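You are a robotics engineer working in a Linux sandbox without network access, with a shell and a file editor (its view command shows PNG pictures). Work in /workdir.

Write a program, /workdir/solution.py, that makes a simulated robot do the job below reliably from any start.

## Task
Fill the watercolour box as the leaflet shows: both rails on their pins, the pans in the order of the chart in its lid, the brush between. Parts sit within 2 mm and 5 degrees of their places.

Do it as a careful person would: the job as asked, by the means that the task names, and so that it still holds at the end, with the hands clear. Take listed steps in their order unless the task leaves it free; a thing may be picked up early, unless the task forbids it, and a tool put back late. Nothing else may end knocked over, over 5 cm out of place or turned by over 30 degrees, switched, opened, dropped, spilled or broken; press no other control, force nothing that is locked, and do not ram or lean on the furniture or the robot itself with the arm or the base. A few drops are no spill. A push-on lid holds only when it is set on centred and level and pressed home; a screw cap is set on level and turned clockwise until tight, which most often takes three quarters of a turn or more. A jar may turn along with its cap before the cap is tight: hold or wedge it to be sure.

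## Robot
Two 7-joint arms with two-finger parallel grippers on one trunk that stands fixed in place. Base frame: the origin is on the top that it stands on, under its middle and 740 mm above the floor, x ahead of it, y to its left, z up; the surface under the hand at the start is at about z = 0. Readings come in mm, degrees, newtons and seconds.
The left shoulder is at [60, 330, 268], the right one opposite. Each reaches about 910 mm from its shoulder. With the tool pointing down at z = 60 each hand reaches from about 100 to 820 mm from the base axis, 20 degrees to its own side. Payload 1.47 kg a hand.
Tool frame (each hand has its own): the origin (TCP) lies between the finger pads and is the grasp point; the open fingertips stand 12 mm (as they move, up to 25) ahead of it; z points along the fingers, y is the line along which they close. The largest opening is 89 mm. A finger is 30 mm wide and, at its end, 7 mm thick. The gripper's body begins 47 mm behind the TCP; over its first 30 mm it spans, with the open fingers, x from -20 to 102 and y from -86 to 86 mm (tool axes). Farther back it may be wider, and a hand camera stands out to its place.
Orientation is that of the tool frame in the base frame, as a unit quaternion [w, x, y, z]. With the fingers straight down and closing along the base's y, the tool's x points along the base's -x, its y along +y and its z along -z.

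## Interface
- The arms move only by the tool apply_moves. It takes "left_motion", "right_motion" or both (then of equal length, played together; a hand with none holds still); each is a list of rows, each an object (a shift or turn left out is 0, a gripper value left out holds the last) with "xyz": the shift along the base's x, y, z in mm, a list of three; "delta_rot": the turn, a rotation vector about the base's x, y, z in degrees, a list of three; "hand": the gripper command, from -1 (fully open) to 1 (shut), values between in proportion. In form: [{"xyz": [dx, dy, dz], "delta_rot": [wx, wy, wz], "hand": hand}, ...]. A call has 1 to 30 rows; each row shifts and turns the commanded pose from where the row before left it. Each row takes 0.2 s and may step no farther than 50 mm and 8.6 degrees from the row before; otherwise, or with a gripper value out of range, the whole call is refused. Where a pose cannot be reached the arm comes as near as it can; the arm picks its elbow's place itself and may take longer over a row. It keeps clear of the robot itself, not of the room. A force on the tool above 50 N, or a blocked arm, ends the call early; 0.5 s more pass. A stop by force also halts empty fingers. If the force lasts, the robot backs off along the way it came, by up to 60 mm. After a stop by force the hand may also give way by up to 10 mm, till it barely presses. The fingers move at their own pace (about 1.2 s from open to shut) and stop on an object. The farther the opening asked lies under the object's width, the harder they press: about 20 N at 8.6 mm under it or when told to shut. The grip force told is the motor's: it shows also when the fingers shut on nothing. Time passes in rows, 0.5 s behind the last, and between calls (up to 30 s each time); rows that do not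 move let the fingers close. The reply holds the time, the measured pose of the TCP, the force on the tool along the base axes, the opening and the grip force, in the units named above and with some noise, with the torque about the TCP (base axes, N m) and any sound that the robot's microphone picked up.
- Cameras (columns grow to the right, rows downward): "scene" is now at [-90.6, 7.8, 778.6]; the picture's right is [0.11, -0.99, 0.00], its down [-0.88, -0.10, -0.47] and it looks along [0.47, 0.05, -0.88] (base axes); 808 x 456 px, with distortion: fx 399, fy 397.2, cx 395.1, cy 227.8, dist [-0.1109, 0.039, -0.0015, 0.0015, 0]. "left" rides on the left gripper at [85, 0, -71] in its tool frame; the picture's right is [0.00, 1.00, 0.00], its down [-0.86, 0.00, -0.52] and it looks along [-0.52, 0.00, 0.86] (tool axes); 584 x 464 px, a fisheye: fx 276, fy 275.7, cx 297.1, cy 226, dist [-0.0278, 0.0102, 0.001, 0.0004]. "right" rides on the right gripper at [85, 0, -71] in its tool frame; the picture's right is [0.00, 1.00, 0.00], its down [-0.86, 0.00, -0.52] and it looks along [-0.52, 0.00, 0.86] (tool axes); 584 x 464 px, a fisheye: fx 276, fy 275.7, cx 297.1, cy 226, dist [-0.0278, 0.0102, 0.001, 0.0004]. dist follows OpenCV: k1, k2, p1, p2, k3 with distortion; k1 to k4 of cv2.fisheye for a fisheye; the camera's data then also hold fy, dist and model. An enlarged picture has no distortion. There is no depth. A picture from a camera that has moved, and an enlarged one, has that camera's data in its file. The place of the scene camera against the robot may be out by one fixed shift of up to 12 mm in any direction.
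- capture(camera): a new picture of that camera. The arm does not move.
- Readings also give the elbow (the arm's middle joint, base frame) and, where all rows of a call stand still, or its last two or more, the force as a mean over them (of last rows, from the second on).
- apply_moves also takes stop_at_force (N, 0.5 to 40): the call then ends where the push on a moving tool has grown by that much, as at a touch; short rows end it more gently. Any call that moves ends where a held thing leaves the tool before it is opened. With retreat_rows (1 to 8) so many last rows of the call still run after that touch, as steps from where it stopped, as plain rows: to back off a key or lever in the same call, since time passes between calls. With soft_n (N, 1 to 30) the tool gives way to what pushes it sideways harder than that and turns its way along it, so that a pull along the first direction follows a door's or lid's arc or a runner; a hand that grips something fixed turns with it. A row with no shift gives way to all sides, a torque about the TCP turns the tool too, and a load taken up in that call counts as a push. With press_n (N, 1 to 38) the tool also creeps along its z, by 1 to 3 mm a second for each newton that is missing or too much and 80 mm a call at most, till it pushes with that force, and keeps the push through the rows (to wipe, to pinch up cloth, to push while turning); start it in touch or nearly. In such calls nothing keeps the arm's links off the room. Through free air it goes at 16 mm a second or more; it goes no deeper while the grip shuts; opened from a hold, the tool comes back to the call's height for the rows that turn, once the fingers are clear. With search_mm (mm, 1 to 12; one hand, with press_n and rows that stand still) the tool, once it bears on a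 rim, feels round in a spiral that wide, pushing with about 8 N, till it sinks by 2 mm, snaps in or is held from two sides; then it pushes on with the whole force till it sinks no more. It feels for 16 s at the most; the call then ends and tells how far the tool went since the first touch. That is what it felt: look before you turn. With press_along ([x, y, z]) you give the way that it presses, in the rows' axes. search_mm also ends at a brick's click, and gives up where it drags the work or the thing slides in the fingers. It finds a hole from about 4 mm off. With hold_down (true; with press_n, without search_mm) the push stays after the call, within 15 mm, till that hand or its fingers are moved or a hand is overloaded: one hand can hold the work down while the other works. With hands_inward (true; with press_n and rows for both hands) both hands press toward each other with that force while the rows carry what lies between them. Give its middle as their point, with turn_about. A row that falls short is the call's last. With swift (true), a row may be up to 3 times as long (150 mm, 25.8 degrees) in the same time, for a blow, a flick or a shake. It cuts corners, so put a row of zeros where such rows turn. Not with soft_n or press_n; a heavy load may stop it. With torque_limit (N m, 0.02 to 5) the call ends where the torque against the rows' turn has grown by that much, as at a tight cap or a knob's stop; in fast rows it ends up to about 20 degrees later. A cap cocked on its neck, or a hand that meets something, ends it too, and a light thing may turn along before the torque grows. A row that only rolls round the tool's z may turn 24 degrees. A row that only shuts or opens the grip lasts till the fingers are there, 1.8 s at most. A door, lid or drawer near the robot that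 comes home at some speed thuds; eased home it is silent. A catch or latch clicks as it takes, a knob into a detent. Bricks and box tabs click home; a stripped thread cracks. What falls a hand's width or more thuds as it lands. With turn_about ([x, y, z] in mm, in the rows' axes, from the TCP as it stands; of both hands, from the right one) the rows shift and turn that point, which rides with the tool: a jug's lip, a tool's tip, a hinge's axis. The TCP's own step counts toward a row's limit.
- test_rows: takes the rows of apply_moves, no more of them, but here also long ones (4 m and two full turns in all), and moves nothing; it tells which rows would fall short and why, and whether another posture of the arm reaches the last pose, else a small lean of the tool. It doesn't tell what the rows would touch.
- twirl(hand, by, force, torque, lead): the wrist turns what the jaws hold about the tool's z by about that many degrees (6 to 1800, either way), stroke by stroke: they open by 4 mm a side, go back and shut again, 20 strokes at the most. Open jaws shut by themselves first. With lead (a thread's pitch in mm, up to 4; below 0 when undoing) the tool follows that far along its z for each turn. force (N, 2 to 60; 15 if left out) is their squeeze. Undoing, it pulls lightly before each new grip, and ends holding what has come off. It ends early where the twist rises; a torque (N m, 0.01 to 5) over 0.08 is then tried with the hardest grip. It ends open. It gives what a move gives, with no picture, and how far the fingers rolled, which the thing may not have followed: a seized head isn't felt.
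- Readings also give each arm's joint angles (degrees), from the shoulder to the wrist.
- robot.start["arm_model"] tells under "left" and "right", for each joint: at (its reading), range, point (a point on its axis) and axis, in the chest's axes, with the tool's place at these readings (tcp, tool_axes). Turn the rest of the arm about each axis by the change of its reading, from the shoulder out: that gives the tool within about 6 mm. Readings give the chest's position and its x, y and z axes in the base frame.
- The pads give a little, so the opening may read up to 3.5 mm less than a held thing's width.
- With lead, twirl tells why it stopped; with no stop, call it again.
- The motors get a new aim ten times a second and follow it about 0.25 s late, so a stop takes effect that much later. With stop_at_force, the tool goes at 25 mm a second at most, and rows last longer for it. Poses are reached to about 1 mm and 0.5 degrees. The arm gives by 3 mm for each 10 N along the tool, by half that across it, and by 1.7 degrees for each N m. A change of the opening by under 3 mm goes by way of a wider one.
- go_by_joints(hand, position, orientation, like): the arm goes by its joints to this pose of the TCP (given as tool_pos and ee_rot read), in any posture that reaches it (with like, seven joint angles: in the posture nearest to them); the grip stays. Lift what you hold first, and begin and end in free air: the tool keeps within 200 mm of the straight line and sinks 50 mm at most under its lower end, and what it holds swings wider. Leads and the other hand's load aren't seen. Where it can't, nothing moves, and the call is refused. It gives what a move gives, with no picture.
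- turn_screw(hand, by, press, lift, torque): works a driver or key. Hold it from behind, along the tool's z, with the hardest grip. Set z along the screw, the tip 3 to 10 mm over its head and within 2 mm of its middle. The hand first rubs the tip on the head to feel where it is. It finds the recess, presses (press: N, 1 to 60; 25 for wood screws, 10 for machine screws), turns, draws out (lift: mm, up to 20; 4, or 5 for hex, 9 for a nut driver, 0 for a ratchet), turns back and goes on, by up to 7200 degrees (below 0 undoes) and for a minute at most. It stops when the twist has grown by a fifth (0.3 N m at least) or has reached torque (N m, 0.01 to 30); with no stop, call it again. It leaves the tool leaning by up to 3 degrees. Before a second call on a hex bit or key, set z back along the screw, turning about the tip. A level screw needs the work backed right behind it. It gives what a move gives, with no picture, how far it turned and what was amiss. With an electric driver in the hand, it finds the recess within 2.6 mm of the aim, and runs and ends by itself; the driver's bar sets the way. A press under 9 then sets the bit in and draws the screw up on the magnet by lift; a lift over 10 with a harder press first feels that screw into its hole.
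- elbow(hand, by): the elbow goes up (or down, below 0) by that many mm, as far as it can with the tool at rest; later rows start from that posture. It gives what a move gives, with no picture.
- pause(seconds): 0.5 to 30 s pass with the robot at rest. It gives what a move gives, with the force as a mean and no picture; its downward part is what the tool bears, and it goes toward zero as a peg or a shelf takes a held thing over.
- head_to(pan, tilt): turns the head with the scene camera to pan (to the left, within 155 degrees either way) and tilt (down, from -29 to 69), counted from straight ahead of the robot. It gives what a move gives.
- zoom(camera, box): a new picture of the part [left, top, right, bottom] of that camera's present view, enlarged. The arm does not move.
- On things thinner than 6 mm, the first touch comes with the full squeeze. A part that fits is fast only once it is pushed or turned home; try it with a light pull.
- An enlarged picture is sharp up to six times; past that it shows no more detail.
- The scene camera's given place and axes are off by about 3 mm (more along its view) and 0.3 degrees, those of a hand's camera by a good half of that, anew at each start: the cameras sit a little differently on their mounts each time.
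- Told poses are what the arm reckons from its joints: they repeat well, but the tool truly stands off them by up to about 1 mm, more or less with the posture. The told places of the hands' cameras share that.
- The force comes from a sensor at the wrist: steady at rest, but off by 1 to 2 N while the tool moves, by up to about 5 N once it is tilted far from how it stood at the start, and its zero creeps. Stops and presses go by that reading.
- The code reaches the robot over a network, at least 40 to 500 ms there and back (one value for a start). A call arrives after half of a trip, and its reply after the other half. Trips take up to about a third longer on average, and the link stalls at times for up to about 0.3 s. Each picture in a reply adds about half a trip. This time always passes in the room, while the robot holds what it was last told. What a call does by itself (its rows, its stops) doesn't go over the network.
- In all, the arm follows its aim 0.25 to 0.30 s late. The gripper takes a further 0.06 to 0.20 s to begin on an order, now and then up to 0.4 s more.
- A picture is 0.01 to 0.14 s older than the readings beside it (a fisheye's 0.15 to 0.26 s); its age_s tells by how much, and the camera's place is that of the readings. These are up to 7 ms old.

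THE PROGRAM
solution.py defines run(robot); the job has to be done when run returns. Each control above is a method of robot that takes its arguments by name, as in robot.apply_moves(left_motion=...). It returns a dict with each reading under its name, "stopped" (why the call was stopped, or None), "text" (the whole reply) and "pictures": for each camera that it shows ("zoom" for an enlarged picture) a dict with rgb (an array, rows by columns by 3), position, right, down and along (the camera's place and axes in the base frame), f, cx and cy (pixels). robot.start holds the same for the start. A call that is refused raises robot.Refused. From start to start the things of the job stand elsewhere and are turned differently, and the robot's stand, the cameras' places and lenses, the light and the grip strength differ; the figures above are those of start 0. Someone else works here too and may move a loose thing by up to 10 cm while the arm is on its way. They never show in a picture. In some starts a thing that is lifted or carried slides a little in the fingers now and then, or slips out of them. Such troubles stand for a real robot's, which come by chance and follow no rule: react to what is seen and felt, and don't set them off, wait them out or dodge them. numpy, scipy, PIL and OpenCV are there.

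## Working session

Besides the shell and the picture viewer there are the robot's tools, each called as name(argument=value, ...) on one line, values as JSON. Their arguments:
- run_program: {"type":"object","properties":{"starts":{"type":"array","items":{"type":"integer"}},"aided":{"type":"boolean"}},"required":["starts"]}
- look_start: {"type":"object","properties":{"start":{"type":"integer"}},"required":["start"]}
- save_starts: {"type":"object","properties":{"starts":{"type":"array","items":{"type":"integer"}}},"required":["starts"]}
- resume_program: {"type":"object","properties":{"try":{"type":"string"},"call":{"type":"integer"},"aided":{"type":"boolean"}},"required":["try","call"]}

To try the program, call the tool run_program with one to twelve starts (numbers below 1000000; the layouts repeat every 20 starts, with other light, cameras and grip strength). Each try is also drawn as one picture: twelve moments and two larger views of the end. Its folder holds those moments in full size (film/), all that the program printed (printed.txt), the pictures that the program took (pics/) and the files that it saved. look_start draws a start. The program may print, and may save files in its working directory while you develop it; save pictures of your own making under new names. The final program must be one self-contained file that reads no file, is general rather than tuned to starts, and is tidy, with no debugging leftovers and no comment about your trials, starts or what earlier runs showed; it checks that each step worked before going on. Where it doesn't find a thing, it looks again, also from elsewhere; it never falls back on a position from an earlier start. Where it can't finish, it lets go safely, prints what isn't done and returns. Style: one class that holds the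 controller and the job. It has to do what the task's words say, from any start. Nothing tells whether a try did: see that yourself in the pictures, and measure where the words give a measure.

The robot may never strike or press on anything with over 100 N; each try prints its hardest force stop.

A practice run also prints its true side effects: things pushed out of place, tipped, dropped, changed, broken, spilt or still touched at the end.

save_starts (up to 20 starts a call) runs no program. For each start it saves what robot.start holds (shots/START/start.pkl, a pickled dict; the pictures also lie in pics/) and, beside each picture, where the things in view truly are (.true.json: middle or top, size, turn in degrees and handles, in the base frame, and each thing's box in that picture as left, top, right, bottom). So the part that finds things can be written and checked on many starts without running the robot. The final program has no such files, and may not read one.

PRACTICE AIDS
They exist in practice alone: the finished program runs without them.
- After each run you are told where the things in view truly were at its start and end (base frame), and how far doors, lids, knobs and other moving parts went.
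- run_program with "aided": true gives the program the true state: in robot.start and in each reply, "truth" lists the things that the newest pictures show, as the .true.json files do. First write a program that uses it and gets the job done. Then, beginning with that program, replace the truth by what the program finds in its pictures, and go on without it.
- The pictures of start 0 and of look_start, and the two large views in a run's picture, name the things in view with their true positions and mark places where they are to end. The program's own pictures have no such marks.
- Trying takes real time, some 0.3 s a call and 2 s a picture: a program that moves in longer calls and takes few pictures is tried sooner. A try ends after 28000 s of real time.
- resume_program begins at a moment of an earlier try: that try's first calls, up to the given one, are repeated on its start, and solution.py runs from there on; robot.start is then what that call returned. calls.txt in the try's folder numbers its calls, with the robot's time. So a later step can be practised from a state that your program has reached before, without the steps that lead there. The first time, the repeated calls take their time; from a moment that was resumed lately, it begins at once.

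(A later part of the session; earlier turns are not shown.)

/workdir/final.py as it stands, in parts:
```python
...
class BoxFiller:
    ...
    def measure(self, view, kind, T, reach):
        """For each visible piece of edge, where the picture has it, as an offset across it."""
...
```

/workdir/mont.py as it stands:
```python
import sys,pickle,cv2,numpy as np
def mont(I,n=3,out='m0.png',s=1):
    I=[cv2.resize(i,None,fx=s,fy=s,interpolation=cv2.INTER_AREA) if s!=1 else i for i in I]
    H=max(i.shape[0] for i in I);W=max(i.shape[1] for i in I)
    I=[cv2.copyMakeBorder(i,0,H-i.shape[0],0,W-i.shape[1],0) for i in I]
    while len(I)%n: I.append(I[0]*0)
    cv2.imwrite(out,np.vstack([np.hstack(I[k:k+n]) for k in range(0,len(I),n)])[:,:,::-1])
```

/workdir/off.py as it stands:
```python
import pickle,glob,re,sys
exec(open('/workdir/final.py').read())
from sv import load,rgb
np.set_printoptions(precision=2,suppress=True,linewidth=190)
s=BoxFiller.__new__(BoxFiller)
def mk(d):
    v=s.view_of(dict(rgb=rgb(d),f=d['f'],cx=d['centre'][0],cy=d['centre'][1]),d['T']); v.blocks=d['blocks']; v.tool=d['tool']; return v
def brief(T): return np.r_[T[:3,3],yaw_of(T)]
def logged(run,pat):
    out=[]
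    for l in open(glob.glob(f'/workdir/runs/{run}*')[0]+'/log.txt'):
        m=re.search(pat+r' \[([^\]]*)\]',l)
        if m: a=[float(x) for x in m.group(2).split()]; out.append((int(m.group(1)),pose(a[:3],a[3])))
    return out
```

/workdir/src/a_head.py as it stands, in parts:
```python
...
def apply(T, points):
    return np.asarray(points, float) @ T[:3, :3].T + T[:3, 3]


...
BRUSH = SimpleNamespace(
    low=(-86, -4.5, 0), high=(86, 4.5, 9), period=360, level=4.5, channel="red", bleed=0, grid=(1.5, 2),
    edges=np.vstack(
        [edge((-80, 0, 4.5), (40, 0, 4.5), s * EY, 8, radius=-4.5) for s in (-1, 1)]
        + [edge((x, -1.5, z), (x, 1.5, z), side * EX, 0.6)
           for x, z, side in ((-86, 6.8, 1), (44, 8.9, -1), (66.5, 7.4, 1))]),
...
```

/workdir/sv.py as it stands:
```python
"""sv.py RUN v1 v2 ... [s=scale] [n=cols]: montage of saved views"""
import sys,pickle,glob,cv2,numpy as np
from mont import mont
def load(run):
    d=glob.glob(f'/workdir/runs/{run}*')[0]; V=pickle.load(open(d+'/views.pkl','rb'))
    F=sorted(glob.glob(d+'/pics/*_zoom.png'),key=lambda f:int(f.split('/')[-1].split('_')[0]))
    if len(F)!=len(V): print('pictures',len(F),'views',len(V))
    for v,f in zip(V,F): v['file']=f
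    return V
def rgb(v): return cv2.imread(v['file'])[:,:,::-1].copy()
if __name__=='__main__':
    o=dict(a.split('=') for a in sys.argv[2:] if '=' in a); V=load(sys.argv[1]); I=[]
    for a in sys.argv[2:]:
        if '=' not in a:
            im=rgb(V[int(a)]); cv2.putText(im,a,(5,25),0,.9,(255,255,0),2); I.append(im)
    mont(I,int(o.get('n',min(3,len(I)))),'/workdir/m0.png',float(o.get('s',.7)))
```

```bash
cd /workdir; cat > cbr.py <<'E'
from off import *
from mont import mont
I=[]
for run in ('018_start1','018_start3','018_start8','018_start9'):
    V=load(run)
    for n,T in logged(run,r'(?:match v|fit v\[)(\d+)\]? brush'):
        v=mk(V[n]); R=s.measure(v,BRUSH,T,2); P=apply(inv(T),R[:,:3]); N=R[:,3:6]@T[:3,:3]; out=[]
        for x in(-86,44,66.5):
            k=(np.abs(P[:,0]-x)<.3)&(np.abs(N[:,1])<.5)&(R[:,7]>0); out.append(f'{np.median(R[k,6]/N[k,0]):5.2f}({k.sum()})' if k.any() else '   --   ')
        k=(np.abs(N[:,1])>.5)&(R[:,7]>0); 
        print(run,n,apply(inv(T),v.T[:3,3]).round(),*out,'sides',R[k,6][::3].round(1))
        if run[-1]=='9': I.append(rgb(V[n]))
mont(I,2,'m0.png',1)
E
python3 cbr.py; grep -h " held " runs/018*/log.txt | grep -v STOP| grep -v TROU | grep "share 1.00\|share 0.97" | sed 's/.*\[//; s/\].*//' | python3 -c "
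import sys,numpy as np
np.set_printoptions(precision=2,suppress=True)
A=np.array([[float(x) for x in l.split()] for l in sys.stdin]); A[:,0]=np.abs(A[:,0]); print(len(A)); print(np.percentile(A,[2,10,50,90,98],axis=0))"
```

```text
018_start3 98 [ 90.  -1. 153.] -0.01(5)  0.49(5) -0.06(5) sides [ 1.   0.6  0.9  0.5  0.5 -0.  -0.   0.1  0.   0. ]
018_start3 99 [ 85.  -1. 122.] -0.10(5)  0.56(5) -0.02(5) sides [1.3 0.1 0.2 0.3 0.4 0.  0.1 0.1 0.  0. ]
018_start3 100 [85. -0. 98.] -2.76(5)  0.55(5)  0.29(5) sides [ 0.2 -0.  -0.1  0.  -0.   0.7]
018_start3 101 [ 85.  -1. 127.] -1.12(5)  0.35(5) -0.12(5) sides [ 0.2  1.7  0.3  0.2  0.7 -0.1  0.2  0.  -0.   0.1]
018_start8 97 [-84. -10. 155.] -0.00(5) -0.06(5)  0.08(5) sides [0.1 0.1 0.2 0.2 0.1 0.1 0.1 0.2 0.2 0.1]
018_start8 98 [-87.  -4. 124.] -0.01(5)  0.01(5)  0.19(5) sides [0.1 0.1 0.2 0.1 0.1 0.1 0.1 0.1 0.1 0. ]
018_start8 99 [-87.  -3.  99.]  0.03(5) -0.09(5) -0.64(5) sides [ 0.2  0.1  0.  -0.6  1.2  0.1  0.1  0. ]
018_start8 100 [-87.  -3. 129.]  0.03(5) -0.23(5)  0.25(5) sides [ 0.2  0.2  0.2  0.1  0.5  0.2  0.1  0.2  0.1 -0. ]
018_start9 90 [ 87.   5. 152.] -0.17(5)  0.15(5) -0.13(5) sides [ 1.4  1.3  0.2  0.5  0.4 -0.1  0.   0.2  0.1 -0. ]
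018_start9 91 [ 90.   1. 121.] -0.65(5)  0.27(5) -0.03(5) sides [ 1.4  1.1  0.1  0.4  0.6 -0.  -0.1 -0.   0.1  0.1]
018_start9 92 [90.  0. 97.] -2.59(5)  0.52(5)  0.33(5) sides [ 0.1 -0.  -0.3 -0.1 -0.1 -0.1  0. ]
018_start9 93 [ 89.  -0. 126.] -0.16(5)  0.12(5) -0.39(5) sides [ 0.1  0.1  0.1  0.   0.3 -0.1  0.1  0.2 -0.  -0. ]
65
[[ 0.   -0.08 -1.44 -0.32 -0.53 -0.4 ]
 [ 0.05 -0.05 -0.71 -0.23 -0.34 -0.24]
 [ 0.25 -0.01 -0.2  -0.04  0.1   0.01]
 [ 0.62  0.06  0.13  0.19  0.63  0.19]
 [ 1.01  0.09  0.6   0.31  0.93  0.26]]
```

View /workdir/m0.png

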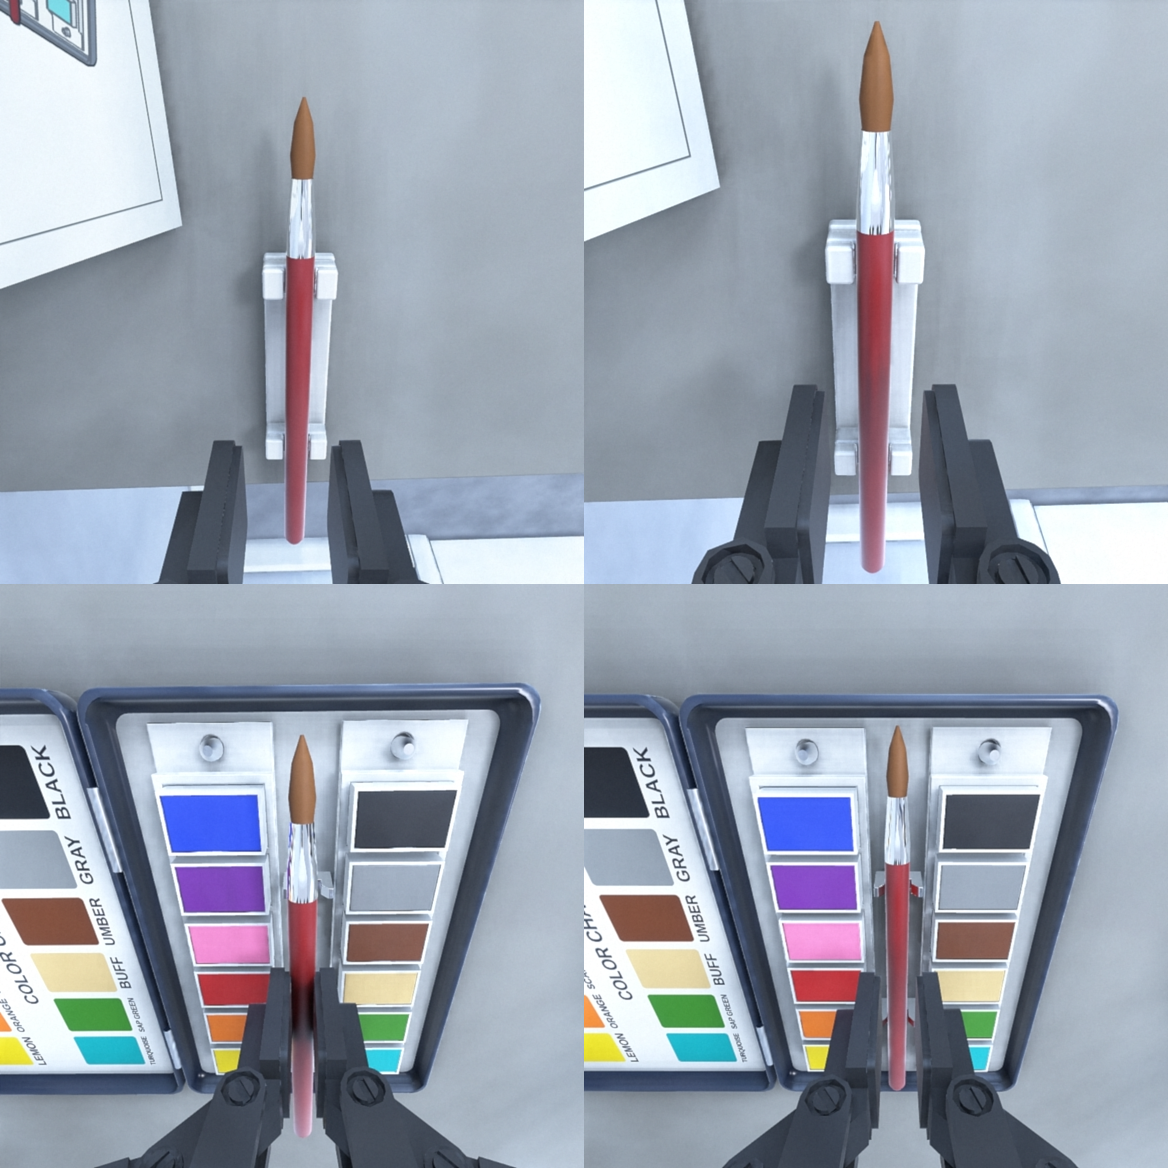

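```bash
cd /workdir; ls; cat mk.sh; wc -l src/*; cat src/a_head.py src/b_init.py src/c_vision.py
```

```text
__pycache__
base.py
br.py
cal1.py
cal2.py
cal3.py
cal4.py
cal5.py
cal6.py
cal7.py
cb.py
cbr.py
chk.py
ctl.py
cz.py
exp.py
exp2.py
exp3.py
exp4.py
final.py
fing.pkl
fix0.pkl
leaf.py
m0.png
m1.png
m2.png
mk.sh
mont.py
off.py
pics
runs
shots
solution.py
src
st.py
start0
sv.py
t2.py
t_survey.py
tab.py
tb.py
tri.py
vis.py
#!/bin/sh
cd /workdir/src
cat a_head.py b_init.py c_vision.py d_motion.py e_find.py f_job.py g_run.py > ../final.py
if [ "$1" = final ]; then cp ../final.py ../solution.py; else cat ../final.py z_dev.py $1 > ../solution.py; fi
python3 -m py_compile ../solution.py && wc -l ../final.py
  147 src/a_head.py
   19 src/b_init.py
  125 src/c_vision.py
   98 src/d_motion.py
  187 src/e_find.py
  206 src/f_job.py
    4 src/g_run.py
   81 src/z_dev.py
  867 total
"""Fills the watercolour box: two rails, twelve pans in the order of the chart, then the brush.

Lengths are in mm, angles in degrees, poses are 4 x 4 matrices. A part's frame lies in the middle
of its underside. The box's x runs along the rails, its y toward the lid. A block is a pose with
the low and the high corner of a cuboid in it.
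"""
import itertools
from types import SimpleNamespace

import cv2
import numpy as np
from numpy.linalg import inv, norm
from scipy.ndimage import gaussian_filter1d, maximum_filter
from scipy.optimize import linear_sum_assignment
from scipy.spatial.transform import Rotation

EX, EY, EZ = np.eye(3)
NONE = np.zeros(3)


def pose(xyz=NONE, yaw=0.0, pitch=0.0):
    T = np.eye(4)
    T[:3, :3] = Rotation.from_euler("ZY", [yaw, pitch], degrees=True).as_matrix()
    T[:3, 3] = xyz
    return T


def twist(v):
    """The pose of a shift and a rotation vector."""
    T = pose(v[:3])
    T[:3, :3] = Rotation.from_rotvec(v[3:], degrees=True).as_matrix()
    return T


def between(A, B):
    """The shift and the rotation vector that lead from pose A to pose B, in A's axes."""
    T = inv(A) @ B
    return np.r_[T[:3, 3], Rotation.from_matrix(T[:3, :3]).as_rotvec(degrees=True)]


def apply(T, points):
    return np.asarray(points, float) @ T[:3, :3].T + T[:3, 3]


def unit(v):
    return v / (norm(v, axis=-1, keepdims=True) + 1e-12)


def yaw_of(T):
    return np.degrees(np.arctan2(-T[0, 1], T[1, 1]))


def wrap(angle, period=360):
    return (angle + period / 2) % period - period / 2


def corners(T, low, high):
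    return apply(T, list(itertools.product(*zip(low, high))))


def raised(T, height):
    return pose(height * EZ) @ T


def gap(points, blocks):
    """The least distance of points from blocks; below 0 where one lies inside."""
    least = np.inf
    for T, low, high in blocks:
        q = apply(inv(T), points)
        out = np.maximum(low - q, q - high)
        least = min(least, np.min(norm(np.maximum(out, 0), axis=1) + np.minimum(out.max(1), 0)))
    return least


def edge(a, b, bright, step, face=NONE, radius=0.0):
    """Pieces of a straight edge: middle, half length, brighter side, side it shows from, radius."""
    a, b = np.array(a, float), np.array(b, float)
    n = max(1, round(norm(b - a) / step))
    return np.array([np.r_[a + (k + 0.5) / n * (b - a), (b - a) / (2 * n), bright, face, radius]
                     for k in range(n)])


def rectangle(x, y, z, a, b, outside, step):
    """The edges of a level rectangle; outside is 1 where it is brighter outside, else -1."""
    return np.vstack([piece for s in (-1, 1) for piece in (
        edge((x + s * a, y - b + 2, z), (x + s * a, y + b - 2, z), s * outside * EX, step),
        edge((x - a + 2, y + s * b, z), (x + a - 2, y + s * b, z), s * outside * EY, step))])


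def fingertip(opening):
    """How far the fingertips stand ahead of the tool's origin."""
    return np.sqrt(58 ** 2 - (opening / 2 - 8) ** 2) - 32.55


DOWN = np.diag([-1.0, 1.0, -1.0, 1.0])
MOUNT = pose((85, 0, -71), pitch=-31) @ pose(yaw=90)
WRIST = (0, 0, -247)
TRAVEL, CARRY = 150, 32
TABLE = (pose((315, 35, 0)), (-265, -365, 0), (265, 365, 20))
LEAFLET = (pose((520, 50, 0), pitch=30), (0, -260, 0), (200, 260, 330))

ROWS = (30.5, -30.5)
POCKETS = (np.arange(6) - 2.5) * 23.4
SWATCHES = [((k - 2.5) * 27.5, y, 4.0) for y in (173, 109) for k in range(6)]

# Each kind of part: its bounds and its turn of symmetry; its edges, the height of those that are
# searched for, the picture channel that shows them, how far a coarse picture shifts them and the
# search's grid (mm, degrees); the height of the fingertips in a grip, the openings on the way
# in, in the grip and on letting go, and the heights by which it is lowered into its place.
BOX = SimpleNamespace(
    low=(-95, -67, 0), high=(95, 205, 20), period=360, level=4.0, channel="white", bleed=0, grid=(2.0, 3),
    edges=np.vstack(
        [rectangle(*at, 11.75, 16.75, 1, 12) for at in SWATCHES]
        + [edge(s * half * out - span * along + 4 * EZ, s * half * out + span * along + 4 * EZ,
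                -s * out, 7, face=unit(-5 * s * out + EZ))
           for s in (-1, 1) for out, along, half, span in ((EX, EY, 89, 54), (EY, EX, 61, 82))]
        + [edge(s * half * out - span * along + 18.5 * EZ, s * half * out + span * along + 18.5 * EZ,
                -s * out, 7, face=unit(5 * s * out - EZ), radius=1.5)
           for s in (-1, 1) for out, along, half, span in ((EX, EY, 93.5, 49), (EY, EX, 65.5, 77))]))
RAIL = SimpleNamespace(
    low=(-86, -19.5, 0), high=(86, 19.5, 8), period=180, level=7.55, channel="white", bleed=0, grid=(1.5, 3),
    edges=np.vstack(
        [rectangle(x, 0, 7.55, 10.65, 16.65, 1, 5) for x in POCKETS]
        + [edge((-70, s * 19.5, 7.55), (70, s * 19.5, 7.55), -s * EY, 4) for s in (-1, 1)]
        + [edge((s * 86, -17, 3), (s * 86, 17, 3), -s * EX, 3) for s in (-1, 1)]),
    tips=3.5, wide=52, tight=31, loose=42.5, heights=(18, 14, 11, 9, 7, 5, 3))
PAN = SimpleNamespace(
    low=(-10, -16, 0), high=(10, 16, 13), period=180, level=13.0, channel="white", bleed=0.75, grid=(1.0, 6),
    edges=rectangle(0, 0, 13, 8.95, 14.95, 1, 2.5),
    tips=6.5, wide=42, tight=24, loose=37, heights=(16, 12, 9, 7.5, 6, 4, 2, 0.7))
BRUSH = SimpleNamespace(
    low=(-86, -4.5, 0), high=(86, 4.5, 9), period=360, level=4.5, channel="red", bleed=0, grid=(1.5, 2),
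    edges=np.vstack(
        [edge((-80, 0, 4.5), (40, 0, 4.5), s * EY, 8, radius=-4.5) for s in (-1, 1)]
        + [edge((x, -1.5, z), (x, 1.5, z), side * EX, 0.6)
           for x, z, side in ((-86, 6.8, 1), (44, 8.9, -1), (66.5, 7.4, 1))]),
    tips=1.0, wide=22, tight=0, loose=12.5, heights=(16, 12, 9, 7, 5, 3, 1.5))

# The leaflet's steps: each part's place in the box, and how far along the box's x from its middle
# it is gripped, so that the fingers clear the pan before it and the brush's cradles.
STEPS = (
    [SimpleNamespace(name=f"rail {j + 1}", kind=RAIL, place=pose((0, y, 4)), offset=0, row=j)
     for j, y in enumerate(ROWS)]
    + [SimpleNamespace(name=f"pan {6 * j + k + 1}", kind=PAN, place=pose((POCKETS[k], y, 7)), offset=offset,
                       row=j, swatch=6 * j + k)
       for j, y in enumerate(ROWS) for k, offset in enumerate((0, 19.5, 5, 3.5, 17.5, 5))]
    + [SimpleNamespace(name="brush", kind=BRUSH, place=pose((0, 0, 12)), offset=0)])


class BoxFiller:
    """Controls both arms and does the job. A stage that fails raises RuntimeError."""

    def __init__(self, robot):
        self.robot = robot
        self.hands = [
            SimpleNamespace(name=name, side=side, shoulder=np.array([60, 330 * side]), mount=MOUNT,
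                            lens=robot.start["pictures"][name], load=None, parked=False, calibrated=False,
                            park=pose(at, yaw) @ DOWN)
            for name, side, at, yaw in (("left", 1, (485, 444, 280), -135), ("right", -1, (478, -367, 280), -155))]
        self.box = None
        self.chart = None
        self.done = []
        self.note(robot.start)
        for hand in self.hands:
            hand.aim = hand.T

    # ---------------------------------------------------------------- measuring in pictures

    @staticmethod
    def view_of(picture, place):
        """A picture without distortion, with its camera's pose and the channels for edges."""
        rgb = picture["rgb"].astype(np.float32)
        pixels = rgb[::4, ::4].reshape(-1, 3)
        pale = pixels[(np.ptp(pixels, axis=1) < 0.3 * pixels.max(1)) & (pixels.max(1) > 70)]
        grey = np.median(pale, 0) if len(pale) > 200 else np.full(3, 128, np.float32)
        smooth = cv2.GaussianBlur(rgb * grey.mean() / grey, (0, 0), 0.6)
        return SimpleNamespace(
            T=place, f=picture["f"], centre=np.array([picture["cx"], picture["cy"]]), blocks=[],
            rgb=rgb, grey=grey, white=smooth.min(2) - 0.5 * np.ptp(smooth, axis=2),
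            red=smooth[..., 0] - smooth[..., 1:].max(2))

    @staticmethod
    def sample(view, image, points):
        """The values of a view's image at points of the room, and whether they lie in it."""
        q = apply(inv(view.T), points.reshape(len(points), -1, 3))
        u = (q[..., :2] / np.maximum(q[..., 2:], 1e-3) * view.f + view.centre).astype(np.float32)
        inside = ((u > 1) & (u < np.array(image.shape[1::-1]) - 2)).all(-1)
        values = cv2.remap(image, u[..., 0], u[..., 1], cv2.INTER_LINEAR, borderMode=cv2.BORDER_REPLICATE)
        shape = points.shape[:-1]
        return values.reshape(shape + image.shape[2:]), inside.reshape(shape)

    @staticmethod
    def hidden(view, points):
        """Which points lie behind one of the view's blocks."""
        behind = np.zeros(len(points), bool)
        for T, low, high in view.blocks:
            eye = apply(inv(T), view.T[:3, 3])
            rays = apply(inv(T), points) - eye + 1e-9
            a, b = (np.array(low) - eye) / rays, (np.array(high) - eye) / rays
            near, far = np.minimum(a, b).max(1), np.maximum(a, b).min(1)
            behind |= (near < far) & (near < 1) & (far > 0)
        return behind

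    def search(self, view, kind, plane, span, turn, count):
        """The best matches of a kind's edges within span and turn of a pose, in its plane."""
        cell, step = kind.grid
        pieces = kind.edges[np.abs(kind.edges[:, 2] - kind.level) < 6]
        middles = pieces[:, :3] + pieces[:, 6:9] * (pieces[:, 12:] - kind.bleed * cell)
        spots = np.vstack([middles + s * pieces[:, 3:6] for s in (-0.67, 0, 0.67)])
        sides = np.tile(pieces[:, 6:9], (3, 1))
        size = int(norm(spots[:, :2], axis=1).max() / cell) + 2
        nx, ny = (np.array(span) / cell).astype(int)
        x, y = np.meshgrid(np.arange(-nx - size, nx + size + 1), np.arange(-ny - size, ny + size + 1))
        grid = apply(plane, np.stack([x * cell, y * cell, np.full(x.shape, kind.level)], -1))
        pixel = norm(plane[:3, 3] - view.T[:3, 3]) / view.f
        soft = cv2.GaussianBlur(getattr(view, kind.channel), (0, 0), 0.4 * cell / pixel)
        image, inside = self.sample(view, soft, grid)
        slope = np.dstack(np.gradient(cv2.GaussianBlur(image, (0, 0), 0.7))[::-1])
        slope *= inside[..., None] / (norm(slope, axis=2, keepdims=True) + 8)
        yaws = np.arange(-turn, turn + 0.1, step)
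        scores = []
        for yaw in yaws:
            at = np.round(apply(pose(yaw=yaw), spots)[:, :2] / cell).astype(int) + size
            stencil = np.zeros((2 * size + 1, 2 * size + 1, 2), np.float32)
            np.add.at(stencil, (at[:, 1], at[:, 0]), apply(pose(yaw=yaw), sides)[:, :2] / len(at))
            scores.append(cv2.matchTemplate(slope, stencil, cv2.TM_CCORR))
        best, which = np.max(scores, 0), np.argmax(scores, 0)
        j, i = np.nonzero(best == maximum_filter(best, 9))
        return [plane @ pose(((i[k] - nx) * cell, (j[k] - ny) * cell, 0), yaws[which[j[k], i[k]]])
                for k in np.argsort(-best[j, i])[:count]]

    def measure(self, view, kind, T, reach):
        """For each visible piece of edge, where the picture has it, as an offset across it."""
        eye, turn = view.T[:3, 3], T[:3, :3].T
        points, half = apply(T, kind.edges[:, :3]), kind.edges[:, 3:6] @ turn
        rays = unit(points - eye)
        normals = unit(np.cross(half, rays))
        side = np.sum(normals * (kind.edges[:, 6:9] @ turn), 1)
        normals *= np.sign(side)[:, None]
        pixel = np.median(norm(points - eye, axis=1)) / view.f
        points += normals * (kind.edges[:, 12:] - kind.bleed * max(0, pixel - 0.25))
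        reach, blur = max(reach, 1.5 * pixel), max(0.12, 0.6 * pixel)
        step = max(blur / 2, reach / 25)
        across = np.arange(-int((reach + 3 * blur) / step) - 2, int((reach + 3 * blur) / step) + 3) * step
        values, inside = self.sample(view, getattr(view, kind.channel), points[:, None, None]
                                     + np.linspace(-0.85, 0.85, 7)[:, None, None] * half[:, None, None]
                                     + across[:, None] * normals[:, None, None])
        faces = kind.edges[:, 9:12] @ turn
        visible = (((np.sum(-rays * faces, 1) > 0.06) | ~faces.any(1)) & (np.abs(side) > 0.1)
                   & inside.all((1, 2)) & ~self.hidden(view, points - half) & ~self.hidden(view, points + half))
        slope = gaussian_filter1d(values.mean(1), max(blur / step, 0.8), order=1, mode="nearest")
        slope *= 2.5 * np.hypot(blur, pixel) / step
        middle = slope[:, 1:-1]
        peaks = (middle >= slope[:, :-2]) & (middle > slope[:, 2:]) & (np.abs(across[1:-1]) <= reach)
        i = np.where(peaks, middle * (1 - 0.5 * (across[1:-1] / reach) ** 2), -1e9).argmax(1) + 1
        a, b, c = (slope[np.arange(len(i)), i + k] for k in (-1, 0, 1))
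        strength = np.where(peaks.any(1) & (b > 5), b, 0)
        offset = np.where(strength > 0, across[i] + step / 2 * (a - c) / np.minimum(a - 2 * b + c, -1e-9), 0)
        return np.c_[points, normals, offset, strength, np.full(len(i), pixel)][visible]

    def fit(self, views, kind, guess, spread, reach):
        """The pose near a guess that lays a kind's edges on those of the pictures.

        spread tells how far each shift and turn may stray. share is the part of the visible
        edges that was met, count their number, contrast their usual step in brightness.
        """
        T, prior = guess, np.diag(1 / np.array(spread, float) ** 2)
        for reach in np.geomspace(reach, 0.4, 4):
            rows = np.vstack([self.measure(view, kind, T, reach) for view in views])
            if len(rows) < 8:
                return SimpleNamespace(T=guess, share=0.0, count=0, contrast=0.0)
            points, normals = apply(inv(T), rows[:, :3]), rows[:, 3:6] @ T[:3, :3]
            offset, strength, pixel = rows[:, 6:].T
            J = np.hstack([normals, np.radians(np.cross(points, normals))])
            noise = np.hypot(0.12, 0.5 * pixel)
            change, strayed = np.zeros(6), between(guess, T)
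            for scale in np.geomspace(max(reach, 2 * noise.mean()), max(reach / 4, noise.mean()), 6):
                weight = np.minimum(strength / 15, 1) / noise ** 2 / (1 + ((offset - J @ change) / scale) ** 2) ** 2
                change = np.linalg.solve(J.T @ (J * weight[:, None]) + prior,
                                         J.T @ (weight * offset) - prior @ strayed)
            T = T @ twist(change)
        met = (strength > 0) & (np.abs(offset - J @ change) < 2 * noise)
        return SimpleNamespace(T=T, share=met.mean(), count=int(met.sum()),
                               contrast=np.percentile(strength * met, 25))

    def colour(self, view, T):
        """The colour of a patch at a pose, as logarithms against the table's grey."""
        x, y = np.meshgrid(np.linspace(-5, 5, 7), np.linspace(-10, 10, 11))
        patch, _ = self.sample(view, view.rgb, apply(T, np.stack([x, y, 0 * x], -1)))
        return np.log((np.median(patch, (0, 1)) + 12) / (view.grey + 12))
```

```bash
cd /workdir; cat src/d_motion.py src/e_find.py
```

```text
    # ---------------------------------------------------------------- moving the arms

    def note(self, reply):
        """Keeps the readings of a reply."""
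        for hand in self.hands:
            hand.T = pose(reply[hand.name + "_tool_pos"])
            hand.T[:3, :3] = Rotation.from_quat(np.roll(reply[hand.name + "_ee_rot"], -1)).as_matrix()
            hand.opening = reply[hand.name + "_opening"]
            hand.turn = hand.side * reply[hand.name + "_joint angles"][6]
        return reply

    @staticmethod
    def polar(hand, T):
        """The wrist's distance and bearing from the shoulder; the tool's height, turn, lean and roll."""
        x, y = apply(T, WRIST)[:2] - hand.shoulder
        bearing = np.degrees(np.arctan2(y, x))
        yaw, lean, roll = Rotation.from_matrix((T @ DOWN)[:3, :3]).as_euler("ZYX", degrees=True)
        return np.array([np.hypot(x, y), bearing, T[2, 3], wrap(yaw - bearing + 180), lean, roll])

    def arc(self, hand, start, goal, count, turn=None):
        """So many poses from start to goal, round the shoulder and within the last joint's range."""
        a, b = self.polar(hand, start), self.polar(hand, goal)
        if turn is not None:
            a[3] = turn + wrap(a[3] - turn)
        poses = []
        for radius, bearing, z, turn, lean, roll in np.linspace(a, b, count + 1):
            T = pose(z * EZ, turn + bearing - 180, lean) @ twist([0, 0, 0, roll, 0, 0]) @ DOWN
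            T[:2, 3] = hand.shoulder + apply(pose(yaw=bearing), radius * EX)[:2] - apply(T, WRIST)[:2]
            poses.append(T)
        return poses

    @staticmethod
    def rows(poses):
        return [{"xyz": list(B[:3, 3] - A[:3, 3]),
                 "delta_rot": list(Rotation.from_matrix(B[:3, :3] @ A[:3, :3].T).as_rotvec(degrees=True))}
                for A, B in zip(poses, poses[1:])]

    def move(self, hand, goal, step=45, guard=None):
        """Moves a hand to a pose, at most step a row. Returns the force on the tool at rest there."""
        hand.parked = False
        coarse = self.rows(self.arc(hand, hand.aim, goal, 10, hand.turn))
        count = int(10 * max(max(norm(row["xyz"]) / step, norm(row["delta_rot"]) / 8) for row in coarse)) + 1
        rows = self.rows(self.arc(hand, hand.aim, goal, count, hand.turn)) + [{"xyz": [0, 0, 0]}] * 2
        options = {"stop_at_force": guard} if guard else {}
        for end in range((len(rows) - 1) % 30 + 1, len(rows) + 1, 30):
            options[hand.name + "_motion"] = rows[max(0, end - 30):end]
            reply = self.note(self.robot.apply_moves(**options))
            if reply["stopped"]:
                break
        if reply["stopped"] or np.abs(between(goal, hand.T)).max() > 6:
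            hand.aim = hand.T
            raise RuntimeError(reply["stopped"] or f"the {hand.name} arm fell short")
        hand.aim = goal
        return np.array(reply[hand.name + "_mean force"])

    def rise(self, hand, height):
        if hand.aim[2, 3] < height - 1:
            self.move(hand, raised(hand.aim, height - hand.aim[2, 3]))

    def descend(self, hand, goal, heights):
        """Comes down to a pose by stages, trimming away what the arm stays off its aim.

        It ends where something bears on the tool, and returns the height that is left.
        """
        trim, rest = NONE, None
        for height in heights:
            stage = goal @ pose(-height * EZ)
            force = self.move(hand, pose(trim) @ stage, guard=8)
            rest = force if rest is None else rest
            if norm(force - rest) > 2.5:
                break
            trim = trim + 0.3 * (stage - hand.T)[:3, 3]
        return -between(goal, hand.T)[2]

    def grip(self, hand, opening):
        if abs(hand.opening - opening) > 1.5:
            self.note(self.robot.apply_moves(**{hand.name + "_motion": [{"hand": 1 - opening / 44.5}]}))

    def park(self, hand):
        """Takes an arm out of the head camera's view, with its elbow up."""
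        if hand.parked:
            return
        self.rise(hand, TRAVEL)
        self.move(hand, hand.park)
        _, bearing, _, turn, _, _ = self.polar(hand, hand.park)
        self.note(self.robot.go_by_joints(
            hand=hand.name, position=list(hand.park[:3, 3]),
            orientation=list(np.roll(Rotation.from_matrix(hand.park[:3, :3]).as_quat(), 1)),
            like=[-hand.side * bearing, -8, 0, 117, 0, 71, hand.side * turn]))
        hand.parked = True

    def reaches(self, hand, route):
        """Whether the arm, from where it is, can follow a route of poses."""
        poses = [hand.aim]
        for goal in route:
            poses += self.arc(hand, poses[-1], goal, 30 // len(route))[1:]
        return "every row is in reach" in self.robot.test_rows(**{hand.name + "_motion": self.rows(poses)})["text"]

    # ---------------------------------------------------------------- finding things

    def zoom(self, camera, box):
        """An enlarged picture of a box of pixels, and the pose of its camera as told."""
        height, width = self.robot.start["pictures"][camera]["rgb"].shape[:2]
        box = np.clip(np.round(box), (0, 0, 40, 40), (width - 40, height - 40, width, height)).astype(int)
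        picture = self.robot.zoom(camera=camera, box=box.tolist())["pictures"]["zoom"]
        told = pose(picture["position"])
        told[:3, :3] = Rotation.from_matrix(np.transpose([picture[k] for k in ("right", "down", "along")])).as_matrix()
        return picture, told

    def overlook(self, points):
        """The head camera's view of points of the room."""
        lens = self.head
        q = (points - lens["position"]) @ np.transpose([lens[k] for k in ("right", "down", "along")])
        matrix = np.array([[lens["f"], 0, lens["cx"]], [0, lens["fy"], lens["cy"]], [0, 0, 1]])
        u = cv2.projectPoints(q, NONE, NONE, matrix, np.array(lens["dist"]))[0][:, 0]
        return self.view_of(*self.zoom("scene", np.r_[u.min(0), u.max(0)]))

    def look(self, hand, points):
        """A hand camera's view of points of the room, with the fingers and their load as blocks."""
        q = apply(inv(hand.T @ hand.mount), points)
        q = np.clip(q[:, :2] / np.maximum(q[:, 2:], 1), -0.9, (0.9, 0.55))
        q = np.array([[q[:, 0].min(), q[:, 1].min()], [q[:, 0].max(), q[:, 1].max()]])
        lens = hand.lens
        angle = np.arctan(norm(q, axis=1, keepdims=True))
        u = unit(q) * angle * (1 + lens["dist"][0] * angle ** 2) * lens["f"] + (lens["cx"], lens["cy"])
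        picture, told = self.zoom(hand.name, u.ravel())
        tool = hand.T.copy()
        tool[:3, :3] = told[:3, :3] @ MOUNT[:3, :3].T
        view = self.view_of(picture, tool @ hand.mount)
        view.tool, half, tip = tool, hand.opening / 2, fingertip(hand.opening)
        view.blocks.append((tool, (-20, -90, -80), (30, 90, -47)))
        for side in (pose(), pose(yaw=180)):
            view.blocks += [(tool @ side, (-16.5, half, -20), (16.5, half + 7.5, tip)),
                            (tool @ side, (-16.5, half, -20), (16.5, half + 13, tip - 12)),
                            (tool @ side, (-16.5, half, -60), (16.5, half + 40, tip - 35))]
        return view

    @staticmethod
    def behind(view, blocks):
        return SimpleNamespace(**{**vars(view), "blocks": blocks})

    @staticmethod
    def load_blocks(hand):
        return [(hand.T @ hand.load.grasp, hand.load.kind.low, hand.load.kind.high)] if hand.load else []

    def seated_blocks(self):
        return [(self.box @ step.place, step.kind.low, step.kind.high) for step in self.done]

    def calibrate(self, hand):
        """Measures where a hand's camera sits: across its view by the fingers, along it by the box."""
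        self.grip(hand, 40)
        self.move(hand, raised(self.box @ DOWN, TRAVEL))
        self.move(hand, raised(self.box @ DOWN, 80))
        half, tip = hand.opening / 2, fingertip(hand.opening)
        fingers = SimpleNamespace(channel="white", bleed=0, edges=np.vstack([
            piece for s in (-1, 1) for piece in (
                edge((15.9, s * (half + 7), tip - 18), (15.9, s * (half + 7), tip - 6), s * EY, 2),
                edge((15, s * (half + 2.5), tip - 1), (15, s * (half + 5.5), tip - 1), EZ, 1),
                edge((9, s * half, tip - 0.96), (-9, s * half, tip - 0.96), EZ, 3),
                edge((-14.6, s * half, tip - 8), (-14.6, s * half, tip - 24), -EX, 2.7))]))
        view = self.look(hand, corners(hand.T, (-16, -half - 10, tip - 25), (16, half + 10, tip + 3)))
        seen = self.fit([self.behind(view, [])], fingers, view.tool, (2, 2, 3, 0.05, 0.05, 0.15), 4)
        if seen.share < 0.6:
            raise RuntimeError("the fingers do not show clearly")
        hand.mount = pose(-between(view.tool, seen.T)[:3]) @ MOUNT
        view = self.sight_box(hand)
        seen = self.fit([view], BOX, self.box, (3, 3, 5, 0.1, 0.1, 2), 2.5)
        if seen.share < 0.75:
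            raise RuntimeError("the box does not show clearly")
        hand.mount = pose(seen.T[2, 3] * np.array([-0.94, 0, 1])) @ hand.mount
        hand.calibrated = True

    def overviews(self):
        """Views of the table: the head's, then, for what that misses, the hands' from above."""
        for hand in self.hands:
            self.park(hand)
        yield self.overlook(corners(*TABLE)), TABLE[0], TABLE[2][:2]
        for hand in self.hands:
            for x, y in ((330, 230), (330, 20), (170, 60)):
                self.move(hand, pose((x, hand.side * y, 260), -90) @ DOWN)
                below = pose(apply(hand.T, (-90, 0, 260)))
                yield self.look(hand, corners(below, (-300, -300, 0), (300, 300, 0))), below, (230, 230)
            self.park(hand)

    def find_box(self, view, plane, span):
        """Takes the box's pose and the chart's colours from a view of the table, if it shows them."""
        seen = max((self.fit([view], BOX, T, (5, 5, 10, 0.3, 0.3, 3), 4)
                    for T in self.search(view, BOX, plane, span, 180, 3)), key=lambda seen: seen.count)
        if seen.share < 0.7 or seen.count < 100:
            return False
        view.T = raised(view.T, -seen.T[2, 3])
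        self.box = pose(seen.T[:3, 3] * (1, 1, 0), yaw_of(seen.T))
        self.chart = np.array([self.colour(view, self.box @ pose(at)) for at in SWATCHES])
        return True

    def is_brush(self, view, T):
        """Whether the colours along a pose are those of the red handle, the ferrule and the hair."""
        x, y = np.meshgrid(np.r_[-96, 54, 75, -76:40:8], np.arange(-3, 4))
        red = self.sample(view, view.red, apply(T, np.stack([x, y, 0 * x + 4.5], -1)))[0].max(0)
        handle = np.percentile(red[3:], 20)
        return handle > 20 and max(red[:2]) < 0.5 * handle and red[2] > 0.2 * handle

    def find_loose(self, view, kind, plane, span):
        """The poses of a kind's parts that a view shows outside their places, the surest first."""
        if kind is BRUSH:
            return [T for T in self.search(view, kind, raised(plane, 12), span, 180, 12) if self.is_brush(view, T)]
        taken = [(self.box @ step.place)[:2, 3] for step in self.done if step.kind is kind]
        if kind is PAN:
            fits = [self.fit([view], kind, T, (3, 3, 0.3, 0.3, 0.3, 4), 2)
                    for T in self.search(view, kind, plane, span, 90, 120)]
            fits = sorted((seen for seen in fits if seen.contrast > 40), key=lambda seen: -seen.contrast)
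            taken += list(apply(self.box, SWATCHES)[:, :2])
        else:
            fits = sorted((self.fit([view], kind, T, (3, 3, 4, 0.3, 0.3, 4), 2)
                           for T in self.search(view, kind, plane, span, 90, 8)), key=lambda seen: -seen.count)
        poses = []
        for seen in fits:
            apart = all(norm(seen.T[:2, 3] - at) > (13 if kind is PAN else 30) for at in taken)
            if apart and seen.count > 0.85 * len(kind.edges) and gap([seen.T[:3, 3]], [LEAFLET]) > -25:
                poses.append(pose(seen.T[:3, 3] * (1, 1, 0), yaw_of(seen.T)))
                taken.append(seen.T[:2, 3])
        return poses

    def unlikeness(self, view, T):
        """How far the paint of a pan is from each colour of the chart."""
        apart = self.colour(view, T @ pose(13 * EZ)) - self.chart
        return norm(apart - 0.6 * apart.mean(1, keepdims=True), axis=1)

    def pan_for(self, step, view, pans):
        """Of the loose pans, the one that the chart has in a step's place, in a list."""
        open_steps = [other for other in STEPS if other.kind is PAN and other not in self.done]
        costs = np.reshape([self.unlikeness(view, T) for T in pans], (-1, 12))[:, [s.swatch for s in open_steps]]
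        return [pans[i] for i, j in zip(*linear_sum_assignment(np.minimum(costs, 0.6)))
                if open_steps[j] is step and costs[i, j] < 0.5]

    def survey(self, step):
        """Finds the box and the parts that fit a step. Returns their poses and all loose parts as blocks."""
        loose, box_seen = [], False
        for view, plane, span in self.overviews():
            box_seen = box_seen or self.find_box(view, plane, span)
            if not box_seen:
                continue
            wanted = []
            for kind in (RAIL, PAN, BRUSH):
                left = sum(other.kind is kind and other not in self.done for other in STEPS)
                poses = self.find_loose(view, kind, plane, span)[:left + 3 * (kind is PAN)] if left else []
                loose += [(T, kind.low, kind.high) for T in poses]
                if kind is step.kind:
                    wanted = self.pan_for(step, view, poses) if kind is PAN else poses
            if wanted:
                for hand in self.hands:
                    self.park(hand)
                return wanted, loose
        raise RuntimeError(f"{step.name if box_seen else 'the box'} is not in sight")

    def match(self, view, kind, guess, span, turn=12):
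        """The pose of a thing that lies level within span and turn of a guess."""
        seen = max((self.fit([view], kind, T, (3, 3, 1, 0.2, 0.2, 3), 2.5)
                    for T in self.search(view, kind, guess, (span, span), turn, 3)), key=lambda seen: seen.count)
        if seen.share < 0.6 or seen.count < 20:
            raise RuntimeError("a thing is no longer where it was seen")
        return seen.T

    def sight_box(self, hand):
        """Measures the box from above it. Returns the view."""
        view = self.look(hand, corners(self.box, (-105, -75, 4), (105, 130, 4)))
        cover = view.blocks + self.load_blocks(hand)
        try:
            box = self.match(self.behind(view, cover + self.seated_blocks()), BOX, self.box, 22)
        except RuntimeError:
            box = self.match(self.behind(view, cover), BOX, self.box, 120, 45)
        self.box = pose(box[:3, 3] * (1, 1, 0), yaw_of(box))
        return view

    def sight_pocket(self, hand, step):
        """Measures a pan's pocket, as its rail has play on the pins. Returns its pose and the view."""
        place, rail = self.box @ step.place, STEPS[step.row].place
        view = self.look(hand, np.vstack([corners(place, (-30, -24, 5), (18, 24, 5)),
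                                          corners(*self.load_blocks(hand)[0])]))
        pans = [block for block in self.seated_blocks() if block[1] is PAN.low]
        seen = self.fit([self.behind(view, view.blocks + self.load_blocks(hand) + pans)],
                        RAIL, self.box @ rail, (1.5, 1.5, 0.2, 0.2, 0.2, 0.5), 2)
        place = seen.T @ inv(rail) @ step.place
        return pose(place[:3, 3], yaw_of(place)) if seen.share > 0.55 else None, view
```

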